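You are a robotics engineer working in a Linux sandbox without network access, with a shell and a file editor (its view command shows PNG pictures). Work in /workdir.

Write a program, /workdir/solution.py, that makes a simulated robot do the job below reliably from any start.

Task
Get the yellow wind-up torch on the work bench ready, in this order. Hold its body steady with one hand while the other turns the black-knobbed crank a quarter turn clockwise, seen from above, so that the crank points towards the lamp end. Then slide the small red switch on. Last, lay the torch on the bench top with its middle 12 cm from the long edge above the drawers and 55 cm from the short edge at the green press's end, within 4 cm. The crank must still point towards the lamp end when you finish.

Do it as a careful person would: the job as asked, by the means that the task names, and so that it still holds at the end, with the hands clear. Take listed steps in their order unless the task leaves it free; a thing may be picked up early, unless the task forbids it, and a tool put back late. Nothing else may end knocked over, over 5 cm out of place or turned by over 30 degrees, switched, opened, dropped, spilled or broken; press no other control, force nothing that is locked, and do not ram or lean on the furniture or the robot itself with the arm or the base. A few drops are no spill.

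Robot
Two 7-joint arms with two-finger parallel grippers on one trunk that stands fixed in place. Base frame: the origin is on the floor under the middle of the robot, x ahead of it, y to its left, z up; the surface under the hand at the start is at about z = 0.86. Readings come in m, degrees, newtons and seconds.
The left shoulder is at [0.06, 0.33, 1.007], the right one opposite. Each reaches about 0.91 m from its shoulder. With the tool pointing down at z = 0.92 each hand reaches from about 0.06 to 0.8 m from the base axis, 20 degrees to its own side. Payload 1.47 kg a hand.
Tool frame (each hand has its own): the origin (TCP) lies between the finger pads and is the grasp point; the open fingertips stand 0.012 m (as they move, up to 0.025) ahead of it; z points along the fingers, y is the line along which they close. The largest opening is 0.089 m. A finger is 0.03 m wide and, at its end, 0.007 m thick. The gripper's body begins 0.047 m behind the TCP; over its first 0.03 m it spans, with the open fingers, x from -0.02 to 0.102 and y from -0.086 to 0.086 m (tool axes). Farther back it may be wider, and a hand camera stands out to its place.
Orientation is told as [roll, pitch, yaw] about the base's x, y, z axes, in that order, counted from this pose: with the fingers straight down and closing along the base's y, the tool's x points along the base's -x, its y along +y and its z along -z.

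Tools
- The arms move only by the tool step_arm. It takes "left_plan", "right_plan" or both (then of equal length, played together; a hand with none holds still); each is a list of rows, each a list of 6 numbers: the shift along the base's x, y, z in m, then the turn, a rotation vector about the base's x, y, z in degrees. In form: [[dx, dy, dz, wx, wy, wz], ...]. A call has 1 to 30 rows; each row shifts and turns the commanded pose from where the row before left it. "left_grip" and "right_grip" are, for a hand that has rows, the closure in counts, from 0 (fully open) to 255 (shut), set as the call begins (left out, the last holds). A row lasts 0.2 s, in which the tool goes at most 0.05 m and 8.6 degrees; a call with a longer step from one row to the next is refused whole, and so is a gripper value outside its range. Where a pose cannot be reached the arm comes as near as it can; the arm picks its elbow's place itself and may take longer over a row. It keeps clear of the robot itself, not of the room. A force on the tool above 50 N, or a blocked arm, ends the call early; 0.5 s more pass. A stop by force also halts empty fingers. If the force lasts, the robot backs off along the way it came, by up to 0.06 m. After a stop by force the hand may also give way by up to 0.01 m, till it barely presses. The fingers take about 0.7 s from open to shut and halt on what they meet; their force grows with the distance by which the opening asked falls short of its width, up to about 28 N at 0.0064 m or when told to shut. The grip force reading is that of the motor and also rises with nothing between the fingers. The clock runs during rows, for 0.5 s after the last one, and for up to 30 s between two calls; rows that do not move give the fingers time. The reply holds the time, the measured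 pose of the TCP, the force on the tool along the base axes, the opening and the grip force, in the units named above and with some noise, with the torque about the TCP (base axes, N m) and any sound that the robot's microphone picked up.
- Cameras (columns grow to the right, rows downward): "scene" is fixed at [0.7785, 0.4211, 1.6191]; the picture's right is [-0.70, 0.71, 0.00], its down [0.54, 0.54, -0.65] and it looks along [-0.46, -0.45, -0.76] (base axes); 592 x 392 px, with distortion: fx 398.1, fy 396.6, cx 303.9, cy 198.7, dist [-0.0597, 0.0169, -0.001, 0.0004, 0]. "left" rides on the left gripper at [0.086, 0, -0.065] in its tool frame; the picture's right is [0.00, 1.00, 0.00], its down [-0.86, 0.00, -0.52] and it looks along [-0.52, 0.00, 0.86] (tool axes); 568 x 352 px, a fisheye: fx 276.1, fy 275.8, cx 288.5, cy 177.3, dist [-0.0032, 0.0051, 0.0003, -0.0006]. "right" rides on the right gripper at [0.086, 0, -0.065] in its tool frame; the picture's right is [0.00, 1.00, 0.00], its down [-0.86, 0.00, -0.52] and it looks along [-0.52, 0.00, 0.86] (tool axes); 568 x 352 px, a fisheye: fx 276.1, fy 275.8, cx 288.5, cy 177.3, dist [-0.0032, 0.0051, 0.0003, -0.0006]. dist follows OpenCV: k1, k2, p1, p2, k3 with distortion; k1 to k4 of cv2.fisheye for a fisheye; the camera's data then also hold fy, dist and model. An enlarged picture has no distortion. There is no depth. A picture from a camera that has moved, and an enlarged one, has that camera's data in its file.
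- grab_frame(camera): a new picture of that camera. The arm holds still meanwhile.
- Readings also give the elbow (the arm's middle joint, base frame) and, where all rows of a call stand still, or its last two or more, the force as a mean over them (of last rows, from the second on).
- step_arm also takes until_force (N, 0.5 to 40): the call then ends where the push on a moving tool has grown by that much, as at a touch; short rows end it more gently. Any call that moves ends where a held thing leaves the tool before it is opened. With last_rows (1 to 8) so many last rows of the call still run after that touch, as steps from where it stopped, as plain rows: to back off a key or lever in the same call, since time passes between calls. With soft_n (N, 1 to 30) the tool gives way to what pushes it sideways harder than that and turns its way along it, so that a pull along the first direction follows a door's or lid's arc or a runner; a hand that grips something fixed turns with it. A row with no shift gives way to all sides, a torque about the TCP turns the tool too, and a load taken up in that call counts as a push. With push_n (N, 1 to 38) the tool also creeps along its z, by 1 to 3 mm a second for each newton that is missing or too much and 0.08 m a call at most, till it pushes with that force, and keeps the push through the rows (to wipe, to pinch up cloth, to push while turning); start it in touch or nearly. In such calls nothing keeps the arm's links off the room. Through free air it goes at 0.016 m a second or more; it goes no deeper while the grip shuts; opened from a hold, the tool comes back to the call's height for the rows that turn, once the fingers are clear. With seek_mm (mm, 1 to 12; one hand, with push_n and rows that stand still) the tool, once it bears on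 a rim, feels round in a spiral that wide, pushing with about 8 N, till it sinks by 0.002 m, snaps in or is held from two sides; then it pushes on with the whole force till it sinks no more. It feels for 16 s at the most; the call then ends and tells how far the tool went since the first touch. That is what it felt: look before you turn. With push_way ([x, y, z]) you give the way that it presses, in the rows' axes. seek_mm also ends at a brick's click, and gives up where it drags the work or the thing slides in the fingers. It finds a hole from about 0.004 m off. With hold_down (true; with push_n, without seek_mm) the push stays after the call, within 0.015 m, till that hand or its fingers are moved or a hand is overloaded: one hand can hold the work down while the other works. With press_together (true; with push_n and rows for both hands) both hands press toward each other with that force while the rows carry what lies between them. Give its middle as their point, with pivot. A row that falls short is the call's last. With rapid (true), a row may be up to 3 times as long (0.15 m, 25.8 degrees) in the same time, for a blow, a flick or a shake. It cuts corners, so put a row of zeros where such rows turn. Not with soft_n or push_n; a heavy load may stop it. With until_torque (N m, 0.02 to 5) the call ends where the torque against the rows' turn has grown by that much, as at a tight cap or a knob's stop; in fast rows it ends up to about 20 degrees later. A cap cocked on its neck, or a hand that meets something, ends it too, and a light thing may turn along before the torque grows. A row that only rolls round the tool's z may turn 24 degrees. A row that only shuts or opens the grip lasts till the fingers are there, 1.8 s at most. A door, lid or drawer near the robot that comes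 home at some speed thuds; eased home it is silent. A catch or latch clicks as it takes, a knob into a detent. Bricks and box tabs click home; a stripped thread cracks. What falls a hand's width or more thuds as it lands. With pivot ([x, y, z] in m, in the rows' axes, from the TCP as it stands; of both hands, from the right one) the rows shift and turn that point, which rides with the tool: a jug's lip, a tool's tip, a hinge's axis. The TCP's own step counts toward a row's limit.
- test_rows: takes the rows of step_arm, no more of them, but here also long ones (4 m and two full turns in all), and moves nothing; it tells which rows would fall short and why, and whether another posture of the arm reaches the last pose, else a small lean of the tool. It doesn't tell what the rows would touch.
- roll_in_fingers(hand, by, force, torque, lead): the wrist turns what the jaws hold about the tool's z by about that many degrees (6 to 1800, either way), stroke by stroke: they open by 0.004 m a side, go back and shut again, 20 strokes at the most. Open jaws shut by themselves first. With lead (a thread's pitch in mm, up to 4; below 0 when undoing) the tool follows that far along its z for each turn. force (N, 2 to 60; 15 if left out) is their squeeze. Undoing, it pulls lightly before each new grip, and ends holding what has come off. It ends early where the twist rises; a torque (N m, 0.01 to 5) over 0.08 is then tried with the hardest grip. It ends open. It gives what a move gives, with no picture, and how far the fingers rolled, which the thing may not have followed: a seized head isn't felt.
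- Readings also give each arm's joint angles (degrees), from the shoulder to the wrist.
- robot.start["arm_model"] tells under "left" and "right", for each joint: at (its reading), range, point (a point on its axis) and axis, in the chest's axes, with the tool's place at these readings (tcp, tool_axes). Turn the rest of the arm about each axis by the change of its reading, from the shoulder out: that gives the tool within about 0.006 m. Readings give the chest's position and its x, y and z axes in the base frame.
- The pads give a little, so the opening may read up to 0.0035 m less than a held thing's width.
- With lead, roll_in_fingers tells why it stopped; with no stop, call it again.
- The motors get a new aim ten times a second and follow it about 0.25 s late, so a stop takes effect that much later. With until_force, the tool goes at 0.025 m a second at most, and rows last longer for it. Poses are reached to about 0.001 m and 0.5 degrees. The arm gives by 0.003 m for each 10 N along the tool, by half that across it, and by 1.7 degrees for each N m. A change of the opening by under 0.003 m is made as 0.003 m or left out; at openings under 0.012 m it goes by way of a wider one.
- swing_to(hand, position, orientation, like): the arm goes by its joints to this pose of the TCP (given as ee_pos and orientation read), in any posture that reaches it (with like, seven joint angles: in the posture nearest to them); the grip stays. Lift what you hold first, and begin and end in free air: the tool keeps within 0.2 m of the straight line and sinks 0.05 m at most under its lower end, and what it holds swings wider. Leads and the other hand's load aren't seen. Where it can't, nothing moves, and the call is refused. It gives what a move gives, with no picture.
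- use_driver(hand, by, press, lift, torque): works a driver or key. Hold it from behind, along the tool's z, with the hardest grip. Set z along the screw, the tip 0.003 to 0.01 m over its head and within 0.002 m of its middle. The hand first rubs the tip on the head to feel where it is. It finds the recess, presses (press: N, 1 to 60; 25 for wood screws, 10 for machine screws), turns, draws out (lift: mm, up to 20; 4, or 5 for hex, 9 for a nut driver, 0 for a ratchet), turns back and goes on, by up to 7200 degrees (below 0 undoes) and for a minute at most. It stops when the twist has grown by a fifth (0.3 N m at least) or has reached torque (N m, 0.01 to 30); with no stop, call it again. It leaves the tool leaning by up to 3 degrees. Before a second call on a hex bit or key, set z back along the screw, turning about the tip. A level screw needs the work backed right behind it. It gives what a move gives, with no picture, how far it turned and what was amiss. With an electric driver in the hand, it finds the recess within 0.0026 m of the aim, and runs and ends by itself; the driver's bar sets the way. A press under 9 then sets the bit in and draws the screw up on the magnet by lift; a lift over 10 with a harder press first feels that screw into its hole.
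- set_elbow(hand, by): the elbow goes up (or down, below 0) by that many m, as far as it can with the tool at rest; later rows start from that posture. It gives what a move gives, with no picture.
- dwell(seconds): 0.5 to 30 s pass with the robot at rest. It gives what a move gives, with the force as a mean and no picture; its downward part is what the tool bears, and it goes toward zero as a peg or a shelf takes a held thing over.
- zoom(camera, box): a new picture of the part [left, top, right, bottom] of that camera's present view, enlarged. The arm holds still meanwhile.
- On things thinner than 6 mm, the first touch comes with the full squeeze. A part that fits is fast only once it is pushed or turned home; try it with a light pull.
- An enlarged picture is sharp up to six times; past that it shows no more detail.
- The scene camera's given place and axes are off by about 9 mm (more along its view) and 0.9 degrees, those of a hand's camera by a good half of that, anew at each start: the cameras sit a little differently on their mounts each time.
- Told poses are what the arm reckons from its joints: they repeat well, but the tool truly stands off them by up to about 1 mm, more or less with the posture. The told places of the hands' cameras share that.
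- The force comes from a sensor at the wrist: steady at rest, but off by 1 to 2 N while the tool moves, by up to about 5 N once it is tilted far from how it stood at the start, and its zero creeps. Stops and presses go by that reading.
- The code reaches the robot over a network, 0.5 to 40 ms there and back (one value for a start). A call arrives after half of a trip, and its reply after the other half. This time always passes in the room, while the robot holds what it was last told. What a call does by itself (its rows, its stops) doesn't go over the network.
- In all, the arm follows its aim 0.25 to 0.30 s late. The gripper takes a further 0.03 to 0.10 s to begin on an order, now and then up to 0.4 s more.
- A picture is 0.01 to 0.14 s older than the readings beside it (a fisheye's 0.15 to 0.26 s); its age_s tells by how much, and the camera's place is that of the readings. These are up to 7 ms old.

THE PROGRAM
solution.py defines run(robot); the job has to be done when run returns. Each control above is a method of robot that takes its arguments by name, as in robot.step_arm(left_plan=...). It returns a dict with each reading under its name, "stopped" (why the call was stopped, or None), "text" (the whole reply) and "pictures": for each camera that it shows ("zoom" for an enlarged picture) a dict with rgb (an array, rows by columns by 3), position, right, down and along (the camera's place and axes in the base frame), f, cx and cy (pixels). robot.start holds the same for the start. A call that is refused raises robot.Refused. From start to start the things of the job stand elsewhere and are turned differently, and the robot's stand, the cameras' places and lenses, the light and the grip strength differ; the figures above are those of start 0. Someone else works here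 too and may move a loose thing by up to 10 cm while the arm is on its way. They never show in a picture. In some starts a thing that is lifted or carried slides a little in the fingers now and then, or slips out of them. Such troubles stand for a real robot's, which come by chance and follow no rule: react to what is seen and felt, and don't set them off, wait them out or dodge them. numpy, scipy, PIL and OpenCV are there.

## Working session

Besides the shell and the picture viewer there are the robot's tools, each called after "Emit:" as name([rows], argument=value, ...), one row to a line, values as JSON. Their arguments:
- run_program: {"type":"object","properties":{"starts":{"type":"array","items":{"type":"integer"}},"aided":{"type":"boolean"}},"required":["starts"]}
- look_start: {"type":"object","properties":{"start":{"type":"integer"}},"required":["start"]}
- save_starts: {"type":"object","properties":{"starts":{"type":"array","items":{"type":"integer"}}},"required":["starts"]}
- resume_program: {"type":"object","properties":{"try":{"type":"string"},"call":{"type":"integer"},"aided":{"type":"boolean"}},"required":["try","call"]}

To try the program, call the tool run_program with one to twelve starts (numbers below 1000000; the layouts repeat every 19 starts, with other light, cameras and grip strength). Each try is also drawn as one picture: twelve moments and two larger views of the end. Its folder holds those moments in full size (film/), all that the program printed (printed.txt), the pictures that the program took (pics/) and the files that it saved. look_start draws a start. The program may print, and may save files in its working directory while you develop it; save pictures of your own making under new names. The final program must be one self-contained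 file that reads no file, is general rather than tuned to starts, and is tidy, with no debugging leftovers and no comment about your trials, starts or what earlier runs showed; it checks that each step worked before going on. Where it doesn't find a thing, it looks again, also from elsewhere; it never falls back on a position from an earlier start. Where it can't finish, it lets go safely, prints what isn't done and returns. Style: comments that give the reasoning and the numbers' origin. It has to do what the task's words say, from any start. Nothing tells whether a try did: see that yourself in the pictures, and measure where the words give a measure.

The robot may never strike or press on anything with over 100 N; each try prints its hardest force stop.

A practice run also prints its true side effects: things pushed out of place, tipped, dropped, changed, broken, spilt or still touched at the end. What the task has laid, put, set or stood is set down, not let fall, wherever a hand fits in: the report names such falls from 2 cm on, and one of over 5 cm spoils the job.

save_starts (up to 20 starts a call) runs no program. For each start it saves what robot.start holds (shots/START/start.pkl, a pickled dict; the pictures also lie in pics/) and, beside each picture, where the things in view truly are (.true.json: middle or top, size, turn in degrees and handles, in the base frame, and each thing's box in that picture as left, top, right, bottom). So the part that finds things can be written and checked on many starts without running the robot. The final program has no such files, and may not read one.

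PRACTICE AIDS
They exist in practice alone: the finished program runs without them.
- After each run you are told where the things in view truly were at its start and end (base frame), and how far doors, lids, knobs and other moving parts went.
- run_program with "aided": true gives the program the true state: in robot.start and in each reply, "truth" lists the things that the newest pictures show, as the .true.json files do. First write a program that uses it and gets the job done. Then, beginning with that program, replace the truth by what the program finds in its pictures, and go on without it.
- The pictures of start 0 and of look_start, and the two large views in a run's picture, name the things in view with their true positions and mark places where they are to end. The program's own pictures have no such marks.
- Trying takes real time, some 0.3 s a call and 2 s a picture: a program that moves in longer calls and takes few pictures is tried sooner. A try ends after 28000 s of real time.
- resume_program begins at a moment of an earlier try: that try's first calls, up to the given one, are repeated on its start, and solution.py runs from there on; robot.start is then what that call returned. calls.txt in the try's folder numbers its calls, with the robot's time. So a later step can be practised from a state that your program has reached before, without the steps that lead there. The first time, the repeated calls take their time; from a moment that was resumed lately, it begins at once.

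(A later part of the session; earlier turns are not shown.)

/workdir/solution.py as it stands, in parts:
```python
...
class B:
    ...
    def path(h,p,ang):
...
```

```bash
cd /workdir; mkdir -p src; cat > src/vision.py <<'E'
"""Get the wind-up torch ready: turn its crank, slide its switch on, lay it in place.

The left hand holds and carries the torch, the right hand works crank and switch. The torch
is first set square before the robot, tail to the left, because only then is there room for
both hands. Every step is measured afterwards with a hand camera and repeated if need be.

Lengths are in metres, angles in degrees, forces in newtons.
"""
from dataclasses import dataclass, replace

import cv2
import numpy as np
from scipy.ndimage import map_coordinates
from scipy.optimize import least_squares
from scipy.spatial.transform import Rotation

UP = np.array([0.0, 0.0, 1.0])
BENCH_Z = 0.86  # from the robot's description; checked by the cameras


class Unfinished(Exception):
    """A step can't be done; the message says why."""


def wrap(angle):
    return (angle + 180.0) % 360.0 - 180.0


def heading(angle):
    """The level unit vector at this angle from the base's x."""
    return np.array([np.cos(np.radians(angle)), np.sin(np.radians(angle)), 0.0])


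def about_z(angle):
    return np.column_stack([heading(angle), heading(angle + 90), UP])


def tool_axes(angles):
    """The tool's axes (columns) for [roll, pitch, yaw], counted from fingers straight down."""
    return Rotation.from_euler("xyz", angles, degrees=True).as_matrix() @ np.diag([-1, 1, -1])


# ---------------------------------------------------------------------------- the torch
# Its own frame: origin on the bench under its middle, x towards the tail, z up.
# All sizes are measured from close pictures of it.

BODY_WIDTH = 0.052
CRANK_AXLE = np.array([0.0275, 0.0, 0.0])
CRANK_RADIUS = 0.040
KNOB_WIDTH, KNOB_FOOT, KNOB_TOP = 0.0196, 0.0565, 0.078
SWITCH_OFF = np.array([-0.0357, -0.008, 0.0])  # it slides along +y
SWITCH_WIDTH, SWITCH_TOP, SWITCH_TRAVEL = 0.0114, 0.0476, 0.012
MIDDLE = np.array([0.0, 0.0, 0.04])  # where cameras aim


def sphere(count=300):
    """Directions spread evenly over the sphere, by the golden angle."""
    k = np.arange(count) + 0.5
    z, turn = 1 - 2 * k / count, k * np.pi * (3 - np.sqrt(5))
    return np.column_stack([np.sqrt(1 - z * z) * np.cos(turn), np.sqrt(1 - z * z) * np.sin(turn), z])


def rounded_box(low, high, rounding):
    low, high, out = np.array(low), np.array(high), sphere()
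    return np.where(out > 0, high - rounding, low + rounding) + rounding * out


def rounded_cylinder(centre, axis, radius, length, rounding):
    axis, out = np.array(axis), sphere()
    radial = out - np.outer(out @ axis, axis)
    radial /= np.linalg.norm(radial, axis=1, keepdims=True)
    ends = np.outer(np.sign(out @ axis) * (length / 2 - rounding), axis)
    return np.array(centre) + ends + radial * (radius - rounding) + rounding * out


# Surface points of each convex part. Arm and knob are given about the axle, pointing along x.
SHAPES = {
    "body": rounded_box([-0.0523, -BODY_WIDTH / 2, 0], [0.0675, BODY_WIDTH / 2, 0.0402], 0.0125),
    "lamp": rounded_cylinder([-0.0585, 0, 0.0233], [1, 0, 0], 0.0225, 0.018, 0.003),
    "switch": rounded_box([-SWITCH_WIDTH / 2, -SWITCH_WIDTH / 2, 0.04],
                          [SWITCH_WIDTH / 2, SWITCH_WIDTH / 2, SWITCH_TOP], 0.001),
    "arm": rounded_box([-0.008, -0.007, 0.050], [CRANK_RADIUS + 0.006, 0.007, KNOB_FOOT], 0.001),
    "knob": rounded_cylinder([CRANK_RADIUS, 0, (KNOB_FOOT + KNOB_TOP) / 2], UP,
                             KNOB_WIDTH / 2, KNOB_TOP - KNOB_FOOT, 0.0022),
}


@dataclass(frozen=True)
class Torch:
    pos: np.ndarray      # origin in the base frame
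    yaw: float           # heading of the tail
    crank: float = 90.0  # clockwise turn still wanted till the crank points at the lamp
    slide: float = 0.0   # how far the switch has gone towards "on"

    def place(self, points, part="body"):
        """Points given in a part's own frame, in the base frame."""
        points = np.asarray(points, float)
        if part in ("arm", "knob"):
            points = points @ about_z(180 + self.crank).T + CRANK_AXLE
        elif part == "switch":
            points = points + SWITCH_OFF + [0, self.slide, 0]
        return points @ about_z(self.yaw).T + self.pos

    def shifted(self, step):
        """This torch changed by [x, y, z in mm, yaw, crank in degrees, slide in mm]."""
        return Torch(self.pos + step[:3] / 1000, wrap(self.yaw + step[3]),
                     wrap(self.crank + step[4]), self.slide + step[5] / 1000)


# ---------------------------------------------------------------------------- seeing

class View:
    """A hand camera's fisheye picture, with colour maps that hardly depend on the light."""

    def __init__(self, picture, position):
        self.lens = picture
        self.position = position
        self.axes = np.array([picture["right"], picture["down"], picture["along"]])
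        image = cv2.GaussianBlur(picture["rgb"].astype(np.float32), (0, 0), 0.7)
        red, green, blue = np.moveaxis(image, 2, 0)
        total = red + green + blue + 20  # the 20 keeps the grain of black things out
        value = image.max(axis=2)
        self.maps = {
            "yellow": (green - blue) / total,  # floor 0.02, wood 0.10, torch 0.24
            "red": (red - green) / total,      # wood 0.08, switch 0.4
            "dark": 1 - value / np.percentile(value, 75),  # wood 0, black plastic 0.75
        }

    def project(self, points):
        """Pixels of base-frame points, by OpenCV's fisheye model."""
        x, y, z = np.moveaxis((points - self.position) @ self.axes.T, -1, 0)
        off_axis = np.maximum(np.hypot(x, y), 1e-9)
        angle = np.arctan2(off_axis, z)
        bent = angle * np.polyval([*self.lens["dist"][3::-1], 1.0], angle ** 2) / off_axis
        return np.stack([self.lens["cx"] + self.lens["f"] * bent * x,
                         self.lens["cy"] + self.lens["fy"] * bent * y], axis=-1)

    def read(self, colour, pixels):
        """A colour map at these pixels; NaN outside the picture."""
        return map_coordinates(self.maps[colour], [pixels[..., 1], pixels[..., 0]],
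                               order=1, cval=np.nan)

    def at(self, colour, points):
        return self.read(colour, self.project(points))


class Plan:
    """A square grid on a level plane, on which a view is redrawn as seen from above."""

    def __init__(self, centre, half, cell):
        steps = np.arange(-half, half, cell)
        self.cell = cell
        self.points = np.stack(np.meshgrid(steps, steps, [0.0]), axis=-1)[:, :, 0] + centre


YELLOW = 0.165  # midway between the wood and the torch


def likeness(view, centres, yaw):
    """How much each of these places looks like a torch with this heading, from 0 to 1."""
    def share(colour, points, low, high):
        seen = view.at(colour, centres[:, None] + np.array(points) @ about_z(yaw).T)
        return np.nan_to_num(np.clip((seen - low) / (high - low), 0, 1))

    rim = [[x, y, 0.033] for x in (-0.04, -0.02, 0, 0.02, 0.04, 0.055) for y in (-0.019, 0.019)]
    around = [[x, y, 0.02] for x in (-0.04, 0, 0.04) for y in (-0.044, 0.044)] + [[0.085, 0, 0.02]]
    lamp = [[-0.059, y, 0.043] for y in (-0.01, 0, 0.01)]
    slot = [SWITCH_OFF + [0, slide, 0.045] for slide in (0, SWITCH_TRAVEL / 2, SWITCH_TRAVEL)]
    return (2 * share("yellow", rim, 0.13, 0.19).mean(axis=1)
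            + 1 - share("yellow", around, 0.13, 0.19).mean(axis=1)
            + share("dark", lamp, 0.2, 0.5).mean(axis=1)
            + share("red", slot, 0.15, 0.27).max(axis=1)) / 5


def spot_torch(view, bench_z):
    """The torch's rough place and heading in a view, or None."""
    plan = Plan(np.array([*view.position[:2], bench_z + 0.03]), 0.7, 0.004)
    yellow = (view.at("yellow", plan.points) > YELLOW) & (view.at("dark", plan.points) < 0.6)
    # Closing by 28 mm joins what the crank and glare cut apart.
    yellow = cv2.morphologyEx(yellow.astype(np.uint8), cv2.MORPH_CLOSE, np.ones((7, 7), np.uint8))
    count, labels, stats, _ = cv2.connectedComponentsWithStats(yellow)
    # Other yellow things lie on the bench, but none also has a black end and a red switch.
    best_score, best = 0.7, None
    for label in range(1, count):
        if not 0.0015 < stats[label, cv2.CC_STAT_AREA] * plan.cell ** 2 < 0.014:  # 0.006 from above
            continue
        middle = np.array([*plan.points[labels == label].mean(axis=0)[:2], bench_z])
        centres = Plan(middle, 0.028, 0.004).points.reshape(-1, 3)
        for yaw in range(-180, 180, 6):
            scores = likeness(view, centres, yaw)
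            if scores.max() > best_score:
                best_score, best = scores.max(), Torch(centres[scores.argmax()], yaw)
    return best


def spot_controls(view, torch):
    """The torch with the crank angle and switch place that suit the view best."""
    knob = 0.6 * (SHAPES["knob"] - SHAPES["knob"].mean(axis=0)) + SHAPES["knob"].mean(axis=0)
    lamp = cv2.convexHull(view.project(torch.place(SHAPES["lamp"])).astype(np.float32))

    def darkness(crank):
        pixels = view.project(replace(torch, crank=crank).place(knob[::10], "knob"))
        clear = [cv2.pointPolygonTest(lamp, tuple(pixel), False) < 0 for pixel in pixels]
        return np.nansum(view.read("dark", pixels[clear]))

    def redness(slide):
        return np.nansum(view.at("red", replace(torch, slide=slide).place(SHAPES["switch"], "switch")))

    return replace(torch, crank=max(range(-180, 180, 3), key=darkness),
                   slide=max(np.linspace(0, SWITCH_TRAVEL, 7), key=redness))


# For each part: the colour map that falls at its outline, by how much at least (a quarter of
# the usual step), how many outline points are tested, and the parts that may hide or blur them.
OUTLINES = {
    "body": ("yellow", 0.035, 60, ("lamp", "switch", "arm", "knob")),
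    "lamp": ("dark", 0.15, 24, ("body", "switch", "knob")),
    "switch": ("red", 0.06, 16, ("lamp", "arm", "knob")),
    "knob": ("dark", 0.15, 20, ("lamp", "arm")),
}


def find_edges(view, torch, reach):
    """Match each part's expected outline with the sharpest edge within reach (mm) of it.

    Gives the picture's scale (pixels per mm) and, for each part, the matched model points,
    their edge pixels, the outline's normals there, and how many points were tested.
    """
    scale = view.lens["f"] / (1000 * np.linalg.norm(torch.place(MIDDLE) - view.position))
    corners, hulls = {}, {}
    for part, shape in SHAPES.items():
        # Outlines are convex only without the fisheye's bending, so the hull is taken there.
        local = (torch.place(shape, part) - view.position) @ view.axes.T
        flat = (local[:, :2] / local[:, 2:]).astype(np.float32)
        corners[part] = shape[cv2.convexHull(flat, returnPoints=False)[:, 0]]
        hulls[part] = view.project(torch.place(corners[part], part)).astype(np.float32)

    edges = {}
    for part, (colour, least, count, hiders) in OUTLINES.items():
        ring = np.vstack([corners[part], corners[part][:1]])
        along = np.r_[0, np.cumsum(np.linalg.norm(np.diff(view.project(torch.place(ring, part)), axis=0), axis=1))]
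        marks = (np.arange(count) + 0.5) / count * along[-1]
        points, ahead = (np.column_stack([np.interp(marks + lead, along, axis) for axis in ring.T])
                         for lead in (0, 0.1))
        pixels = view.project(torch.place(points, part))
        tangents = view.project(torch.place(ahead, part)) - pixels
        normals = tangents[:, ::-1] * [1, -1] / np.linalg.norm(tangents, axis=1, keepdims=True)
        in_sight = np.array([all(cv2.pointPolygonTest(hulls[other], tuple(pixel), True) < -1.5 * scale
                                 for other in hiders) for pixel in pixels])

        offsets = np.arange(-reach * scale - 0.5, reach * scale + 0.5, 0.125)
        line = pixels[:, None] + offsets[None, :, None] * normals[:, None]
        fall = np.nan_to_num(view.read(colour, line - normals[:, None]) - view.read(colour, line + normals[:, None]))
        peak = fall.argmax(axis=1)
        found = in_sight & (fall.max(axis=1) > least) & (peak > 0) & (peak < len(offsets) - 1)
        edges[part] = (points[found], line[np.arange(count), peak][found], normals[found], in_sight.sum())
    return scale, edges


def misfits(view, torch, scale, edges):
    """For each part, how far (mm) the model's outline lies off the matched edges."""
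    return {part: np.sum((view.project(torch.place(points, part)) - pixels) * normals, axis=1) / scale
            for part, (points, pixels, normals, _) in edges.items()}


def fit_outline(view, torch, reaches):
    """Draw the model onto the edges in ever narrower searches.

    The height is free too, as the apparent size tells it. Also gives the share of each
    part's outline that was met within 1 mm, a pixel and a half from close by.
    """
    for reach in reaches:
        scale, edges = find_edges(view, torch, reach)

        def residuals(step):
            # The weak pull on the step only pins what the picture doesn't show.
            return np.concatenate([*misfits(view, torch.shifted(step), scale, edges).values(), step / 30])

        torch = torch.shifted(least_squares(residuals, np.zeros(6), loss="cauchy",
                                            f_scale=max(0.4, reach / 4), max_nfev=15).x)
    shares = {part: np.sum(np.abs(off) < 1.0) / max(edges[part][3], 6)
              for part, off in misfits(view, torch, scale, edges).items()}
    return torch, shares


def measure_torch(view, bench_z):
    """The torch with its crank and switch as a close view shows them, or None."""
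    torch = spot_torch(view, bench_z)
    if torch is None:
        return None, None
    torch, _ = fit_outline(view, spot_controls(view, torch), (8, 5))
    torch, shares = fit_outline(view, spot_controls(view, torch), (4, 2.5, 1.5))
    return torch, shares
E
cat > dev/t_vis.py <<'E'
import pickle,sys,time,json
sys.path.insert(0,'src')
from vision import *
np.set_printoptions(precision=1,suppress=True,linewidth=170)
for n in (23,5,56,13):
    T,S=pickle.load(open(f'runs/006_start{n}/shots.pkl','rb'))
    c=np.array(T['wind-up torch']['centre']);c[2]=0.86
    for h in('left','right'):
        A=[];b=[]
        for v in S:
            if v['hand']!=h: continue
            R=tool_axes(v['ori']);t0=time.process_time()
            view=View(v['full'],np.array(v['pos'])+R@[0.086,0,-0.065])
            t,sh=measure_torch(view,0.86)
            if t is None: print('none');continue
            print(n,h[0],np.array(v['ori']),R.T@(t.pos-c)*1000,'yaw %.1f crank %.1f slide %.1f'%(wrap(t.yaw-T['wind-up torch']['yaw']),t.crank,t.slide*1000),{k:round(float(x),2) for k,x in sh.items()},'%.2fs'%(time.process_time()-t0))
            A.append(np.c_[np.eye(3),R]);b.append((t.pos-c)*1000)
        for sel in ([0,2,3,4],[0,2,4],[0,2,3,4,5,6]):
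            AA=np.vstack([A[i] for i in sel]);bb=np.concatenate([b[i] for i in sel]);x=np.linalg.lstsq(AA,bb,rcond=None)[0]
            print('   ',sel,x,'maxres',np.abs(AA@x-bb).max().round(2))
E
python3 dev/t_vis.py
```

```text
23 l [0.1 0.  0. ] [-1.3 -1.6 -1.6] yaw -0.5 crank 91.4 slide 0.0 {'body': 0.98, 'lamp': 1.0, 'switch': 0.0, 'knob': 0.75} 0.35s
23 l [-0.2 20.9 -0.2] [-0.4 -0.4 -2.5] yaw -0.2 crank 90.0 slide -0.3 {'body': 0.96, 'lamp': 1.0, 'switch': 1.0, 'knob': 1.0} 0.25s
23 l [ 0.2 30.1 90.2] [-0.8 -1.6 -2.5] yaw -0.4 crank 91.1 slide -0.4 {'body': 0.96, 'lamp': 0.93, 'switch': 1.0, 'knob': 1.0} 0.39s
23 l [  0.1 -14.8  90. ] [-1.2 -2.  -1.6] yaw -0.1 crank 90.7 slide -0.3 {'body': 0.86, 'lamp': 0.87, 'switch': 0.93, 'knob': 1.0} 0.40s
23 l [  0.   -0.3 179.8] [-1.8 -2.6 -0.8] yaw -0.6 crank 90.8 slide 0.0 {'body': 0.96, 'lamp': 0.6, 'switch': 1.0, 'knob': 1.0} 0.26s
23 l [  -0.1   24.9 -179.8] [-0.7 -1.9 -1.5] yaw -0.2 crank 90.9 slide -0.1 {'body': 0.98, 'lamp': 0.93, 'switch': 1.0, 'knob': 1.0} 0.25s
23 l [   0.1    0.  -100. ] [ 0.2 -2.1 -2.9] yaw -0.4 crank 89.7 slide 0.1 {'body': 0.76, 'lamp': 0.93, 'switch': 0.88, 'knob': 1.0} 0.40s
    [0, 2, 3, 4] [-0.3  0.3  0.4 -1.1 -2.1 -1.2] maxres 0.87
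    [0, 2, 4] [-0.3  0.6  1.7 -1.4 -2.1  0.1] maxres 0.85
    [0, 2, 3, 4, 5, 6] [-0.1  0.5  0.6 -0.9 -1.9 -1.2] maxres 1.08
23 r [-0.1 -0.1  0. ] [-1.2 -4.7  2.3] yaw -0.1 crank 90.9 slide 0.0 {'body': 1.0, 'lamp': 1.0, 'switch': 0.0, 'knob': 0.42} 0.32s
23 r [ 0.  22.2 -0.2] [-0.6 -5.   1.5] yaw -0.3 crank 89.1 slide -0.3 {'body': 0.87, 'lamp': 1.0, 'switch': 1.0, 'knob': 0.93} 0.24s
23 r [  0.1  30.1 -89.7] [-0.8 -3.4  1.3] yaw 0.3 crank 90.3 slide 0.1 {'body': 0.81, 'lamp': 0.93, 'switch': 1.0, 'knob': 1.0} 0.39s
23 r [ -0.1 -15.  -90.1] [-0.6 -3.5  1.1] yaw 0.1 crank 90.1 slide 0.6 {'body': 0.7, 'lamp': 0.86, 'switch': 0.75, 'knob': 1.0} 0.53s
23 r [   0.1   -0.2 -179.9] [-1.1 -3.8  3.1] yaw -0.3 crank 91.4 slide -0.2 {'body': 0.93, 'lamp': 0.67, 'switch': 1.0, 'knob': 1.0} 0.27s
23 r [  0.2  25.1 180. ] [ 0.1 -3.8  1.8] yaw 0.3 crank 91.6 slide 0.1 {'body': 0.81, 'lamp': 1.0, 'switch': 1.0, 'knob': 1.0} 0.26s
23 r [-0.1  0.1 90. ] [ 1.6 -4.7 -0.4] yaw 0.4 crank 90.2 slide -0.9 {'body': 0.77, 'lamp': 0.8, 'switch': 0.92, 'knob': 1.0} 0.40s
    [0, 2, 3, 4] [ 0.3 -0.2 -0.4 -0.8 -4.   1.6] maxres 1.13
    [0, 2, 4] [ 0.3 -0.6  1.  -1.  -4.   3.3] maxres 0.85
    [0, 2, 3, 4, 5, 6] [ 0.4 -0.6 -0.1 -0.3 -4.1  1.4] maxres 1.93
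5 l [0. 0. 0.] [-0.6 -0.1  2.2] yaw 0.2 crank 89.9 slide -0.2 {'body': 0.65, 'lamp': 1.0, 'switch': 1.0, 'knob': 1.0} 0.36s
5 l [-0.1 30.  -0.3] [-0.6 -0.5  2. ] yaw 0.4 crank 89.3 slide -0.3 {'body': 0.6, 'lamp': 1.0, 'switch': 1.0, 'knob': 0.54} 0.28s
5 l [ 0.3 29.9 90.2] [ 0.3 -0.3  1.8] yaw 0.3 crank 89.2 slide -0.7 {'body': 0.83, 'lamp': 0.93, 'switch': 1.0, 'knob': 1.0} 0.35s
5 l [ -0.3 -14.7  89.9] [0.7 0.2 1. ] yaw 0.5 crank 90.2 slide 0.0 {'body': 0.67, 'lamp': 1.0, 'switch': 0.0, 'knob': 1.0} 0.29s
5 l [   0.3   -0.3 -179.9] [-0.9  0.3  2.9] yaw 0.3 crank 81.5 slide -0.2 {'body': 0.66, 'lamp': 1.0, 'switch': 1.0, 'knob': 0.31} 0.30s
5 l [   0.1   25.  -179.7] [0.1 0.9 2.6] yaw -0.1 crank 90.3 slide -0.9 {'body': 0.87, 'lamp': 0.93, 'switch': 1.0, 'knob': 1.0} 0.29s
5 l [  -0.4    0.1 -100.4] [-1.7 -0.   3.2] yaw 0.3 crank 88.9 slide -0.5 {'body': 0.78, 'lamp': 0.6, 'switch': 0.88, 'knob': 1.0} 0.45s
    [0, 2, 3, 4] [-0.1 -0.6 -0.3 -0.4 -0.   1.6] maxres 0.91
    [0, 2, 4] [-0.  -0.1  1.4 -0.7 -0.1  3.6] maxres 0.66
    [0, 2, 3, 4, 5, 6] [ 0.  -0.7  0.2 -0.5  0.   2.4] maxres 0.93
5 r [ 0.1  0.1 -0.1] [ 4.3 -1.6 -2.7] yaw -0.2 crank 89.6 slide -0.2 {'body': 0.67, 'lamp': 1.0, 'switch': 0.88, 'knob': 0.92} 0.36s
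5 r [-0.1 14.7  0.1] [ 5.1 -2.7  0.2] yaw -0.1 crank 88.8 slide -0.7 {'body': 0.98, 'lamp': 1.0, 'switch': 1.0, 'knob': 0.85} 0.27s
5 r [ -0.1  30.2 -90.1] [ 4.5 -1.4 -2. ] yaw -0.1 crank 90.7 slide -0.1 {'body': 0.73, 'lamp': 1.0, 'switch': 1.0, 'knob': 0.67} 0.29s
5 r [  0.  -15.1 -90.1] [ 1.8 -2.1 -0.7] yaw -1.2 crank 90.1 slide -1.0 {'body': 0.89, 'lamp': 0.21, 'switch': 0.94, 'knob': 1.0} 0.44s
5 r [   0.1   -0.1 -179.8] [ 3.  -1.3 -1.6] yaw 0.2 crank 81.2 slide -0.6 {'body': 0.66, 'lamp': 1.0, 'switch': 1.0, 'knob': 0.23} 0.29s
5 r [   0.    25.1 -179.8] [ 4.5 -1.  -2.2] yaw -0.2 crank 90.4 slide -0.9 {'body': 0.91, 'lamp': 1.0, 'switch': 1.0, 'knob': 0.92} 0.26s
5 r [ 0.2  0.  89.7] [ 3.1 -0.6 -1.4] yaw -0.6 crank 91.1 slide 0.0 {'body': 0.7, 'lamp': 1.0, 'switch': 0.33, 'knob': 1.0} 0.27s
    [0, 2, 3, 4] [-0.5 -0.5  3.2  3.5 -1.4  1.3] maxres 0.81
    [0, 2, 4] [-0.5 -0.2  1.9  3.7 -1.3 -0.3] maxres 0.53
    [0, 2, 3, 4, 5, 6] [-0.6 -0.3  3.4  3.3 -1.3  1.5] maxres 0.81
56 l [-0.1 -0.1 -0.1] [-9.1  0.3  9.6] yaw 0.3 crank 89.5 slide -0.1 {'body': 0.71, 'lamp': 0.93, 'switch': 0.89, 'knob': 0.75} 0.41s
56 l [ 0.1 30.   0.2] [-8.9  0.8 10.9] yaw 0.2 crank 90.0 slide 0.3 {'body': 0.55, 'lamp': 1.0, 'switch': 0.92, 'knob': 1.0} 0.28s
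56 l [-0.2 30.  89.8] [-7.3 -0.7  8.2] yaw -0.1 crank 88.8 slide -0.7 {'body': 0.81, 'lamp': 0.73, 'switch': 1.0, 'knob': 1.0} 0.33s
56 l [  0.1 -14.8  90. ] [-7.  -1.   7.5] yaw 0.1 crank 90.5 slide 0.0 {'body': 0.7, 'lamp': 1.0, 'switch': 0.0, 'knob': 1.0} 0.27s
56 l [   0.1   -0.2 -179.9] [-6.6  0.4  9.2] yaw -0.3 crank 89.9 slide -0.9 {'body': 0.73, 'lamp': 0.93, 'switch': 1.0, 'knob': 0.79} 0.27s
56 l [   0.    25.  -179.9] [-5.6  1.1  8.1] yaw -0.4 crank 89.2 slide -1.1 {'body': 0.88, 'lamp': 0.71, 'switch': 1.0, 'knob': 1.0} 0.27s
56 l [   0.1    0.2 -100.2] [-8.2  1.8 10.5] yaw 0.3 crank 87.4 slide -0.5 {'body': 0.7, 'lamp': 0.53, 'switch': 0.88, 'knob': 0.77} 0.49s
    [0, 2, 3, 4] [ 1.2 -0.3 -0.5 -7.6  0.4  8.1] maxres 0.97
    [0, 2, 4] [ 1.2  0.1  0.6 -7.7  0.4  9.6] maxres 0.86
    [0, 2, 3, 4, 5, 6] [ 1.3 -0.4  0.  -7.6  0.5  8.8] maxres 1.78
56 r [ 0.1  0.  -0.1] [ 5.  -4.1  3.2] yaw 0.8 crank 88.8 slide -0.1 {'body': 0.71, 'lamp': 1.0, 'switch': 0.9, 'knob': 0.83} 0.32s
56 r [0.2 9.  0.1] [ 4.2 -4.4  4. ] yaw -0.1 crank 90.2 slide -1.4 {'body': 0.96, 'lamp': 0.53, 'switch': 1.0, 'knob': 0.79} 0.27s
56 r [ -0.2  30.2 -90. ] [ 4.6 -4.   3.9] yaw 0.4 crank 90.3 slide -0.3 {'body': 0.7, 'lamp': 1.0, 'switch': 1.0, 'knob': 0.93} 0.33s
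56 r [  0.3  -8.1 -90.3] [ 4.3 -3.9  3.9] yaw 0.6 crank 89.0 slide -0.5 {'body': 0.91, 'lamp': 0.43, 'switch': 0.94, 'knob': 1.0} 0.40s
56 r [  -0.3    0.1 -179.7] [ 4.6 -3.7  3.6] yaw 0.9 crank 89.9 slide -0.3 {'body': 0.7, 'lamp': 0.93, 'switch': 1.0, 'knob': 0.87} 0.26s
56 r [ -0.1  25.  179.7] [ 5.7 -3.   2.8] yaw 0.4 crank 89.2 slide -1.0 {'body': 0.98, 'lamp': 0.93, 'switch': 1.0, 'knob': 1.0} 0.25s
56 r [-0.1  0.1 90.4] [ 4.9 -4.2  2.5] yaw 0.8 crank 90.5 slide 4.8 {'body': 0.62, 'lamp': 1.0, 'switch': 0.0, 'knob': 1.0} 0.28s
    [0, 2, 3, 4] [-0.2 -0.2  0.5  4.7 -3.9  4.1] maxres 0.42
    [0, 2, 4] [-0.2 -0.2  0.2  4.7 -3.9  3.8] maxres 0.35
    [0, 2, 3, 4, 5, 6] [-0.  -0.4  1.3  4.7 -3.9  4.6] maxres 0.78
13 l [0. 0. 0.] [-2.7 -0.3 -5. ] yaw -0.1 crank 88.8 slide -0.5 {'body': 0.87, 'lamp': 0.73, 'switch': 0.88, 'knob': 0.92} 0.27s
13 l [ 0.2 29.9 -0.1] [-1.5 -0.  -8. ] yaw 0.6 crank 88.7 slide -0.1 {'body': 0.68, 'lamp': 1.0, 'switch': 1.0, 'knob': 1.0} 0.26s
13 l [ 0.  30.2 90.1] [-2.4  0.4 -7.7] yaw 0.5 crank 89.1 slide -0.4 {'body': 0.68, 'lamp': 1.0, 'switch': 1.0, 'knob': 1.0} 0.28s
13 l [ -0.4 -15.2  90.2] [-3.6  0.6 -5.4] yaw 0.1 crank 90.6 slide -0.7 {'body': 0.84, 'lamp': 0.79, 'switch': 0.83, 'knob': 1.0} 0.33s
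13 l [  0.3   0.  179.9] [-5.  -0.4 -4.9] yaw -0.4 crank 92.5 slide -0.2 {'body': 0.92, 'lamp': 1.0, 'switch': 0.17, 'knob': 1.0} 0.25s
13 l [   0.1   25.  -179.9] [-4.3 -0.5 -5.4] yaw -0.1 crank 91.7 slide -0.0 {'body': 0.74, 'lamp': 1.0, 'switch': 1.0, 'knob': 1.0} 0.19s
13 l [  -0.2    0.1 -100.3] [-1.5 -0.8 -7.9] yaw 0.7 crank 88.9 slide -0.8 {'body': 0.83, 'lamp': 0.93, 'switch': 1.0, 'knob': 1.0} 0.17s
    [0, 2, 3, 4] [-1.1  0.2  1.1 -3.4 -0.5 -4.7] maxres 2.03
    [0, 2, 4] [-1.1  0.3  1.9 -3.6 -0.4 -3.9] maxres 1.9
    [0, 2, 3, 4, 5, 6] [-0.9  0.5  0.6 -3.1 -0.2 -5.4] maxres 1.91
13 r [0. 0. 0.] [-5.1  1.5  3.7] yaw -0.8 crank 89.2 slide -0.6 {'body': 0.91, 'lamp': 0.4, 'switch': 1.0, 'knob': 1.0} 0.19s
13 r [ 0.1 29.9  0.1] [-4.3  1.6  1. ] yaw 0.1 crank 89.1 slide -0.3 {'body': 0.64, 'lamp': 1.0, 'switch': 1.0, 'knob': 1.0} 0.21s
13 r [ -0.1  30.2 -90. ] [-4.2  1.3  0.9] yaw -0.1 crank 89.4 slide -0.4 {'body': 0.68, 'lamp': 1.0, 'switch': 1.0, 'knob': 0.93} 0.17s
13 r [  0.3 -14.9 -90.4] [-5.5  0.3  3.8] yaw -0.0 crank 90.3 slide -0.5 {'body': 0.7, 'lamp': 0.93, 'switch': 1.0, 'knob': 1.0} 0.27s
13 r [  -0.1   -0.2 -179.9] [-7.2  2.   4.9] yaw -1.0 crank 91.9 slide 0.1 {'body': 0.92, 'lamp': 1.0, 'switch': 0.33, 'knob': 1.0} 0.18s
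13 r [  0.1  24.9 180. ] [-6.   1.9  3.3] yaw -0.7 crank 90.9 slide 0.1 {'body': 0.55, 'lamp': 1.0, 'switch': 1.0, 'knob': 1.0} 0.18s
13 r [-0.1  0.1 90.2] [-3.7  1.9  1.7] yaw -0.6 crank 89.9 slide 0.8 {'body': 0.87, 'lamp': 1.0, 'switch': 1.0, 'knob': 0.77} 0.17s
    [0, 2, 3, 4] [-1.  -0.3  1.2 -5.4  1.8  4.5] maxres 2.55
    [0, 2, 4] [-0.9 -0.6  3.  -5.8  1.9  6.1] maxres 2.35
    [0, 2, 3, 4, 5, 6] [-0.8 -0.6  0.9 -5.2  1.5  4. ] maxres 2.29
```

```bash
cd /workdir; cat > dev/t_vis2.py <<'E'
import pickle,sys,time,json
sys.path.insert(0,'src')
from vision import *
np.set_printoptions(precision=1,suppress=True,linewidth=170)
tiles=[]
for n,idx in ((23,(0,6,10,13)),(5,(0,1,4,11)),(56,(0,1,4,13)),(13,(1,4,11,12))):
    T,S=pickle.load(open(f'runs/006_start{n}/shots.pkl','rb'))
    for i in idx:
        v=S[i];R=tool_axes(v['ori'])
        view=View(v['full'],np.array(v['pos'])+R@[0.086,0,-0.065])
        t,sh=measure_torch(view,0.86)
        sc,E=find_edges(view,t,2.5)
        u=view.project(t.place(MIDDLE)).astype(int);x0,y0=u[0]-115,max(0,u[1]-115)
        im=cv2.resize(v['full']['rgb'][y0:y0+230,x0:x0+230],None,fx=2,fy=2,interpolation=cv2.INTER_CUBIC)
        for p,(pts,px,nr,_) in E.items():
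            for a,b in zip(view.project(t.place(pts,p)),px):
                cv2.circle(im,tuple(((a-[x0,y0]+.25)*2).astype(int)),1,(0,0,255),-1);cv2.circle(im,tuple(((b-[x0,y0]+.25)*2).astype(int)),1,(0,255,0),-1)
        tiles.append(im)
cv2.imwrite('view/fit.png',np.vstack([np.hstack(tiles[j:j+4]) for j in range(0,16,4)])[...,::-1])
E
python3 dev/t_vis2.py
```

```text
(no output)
```

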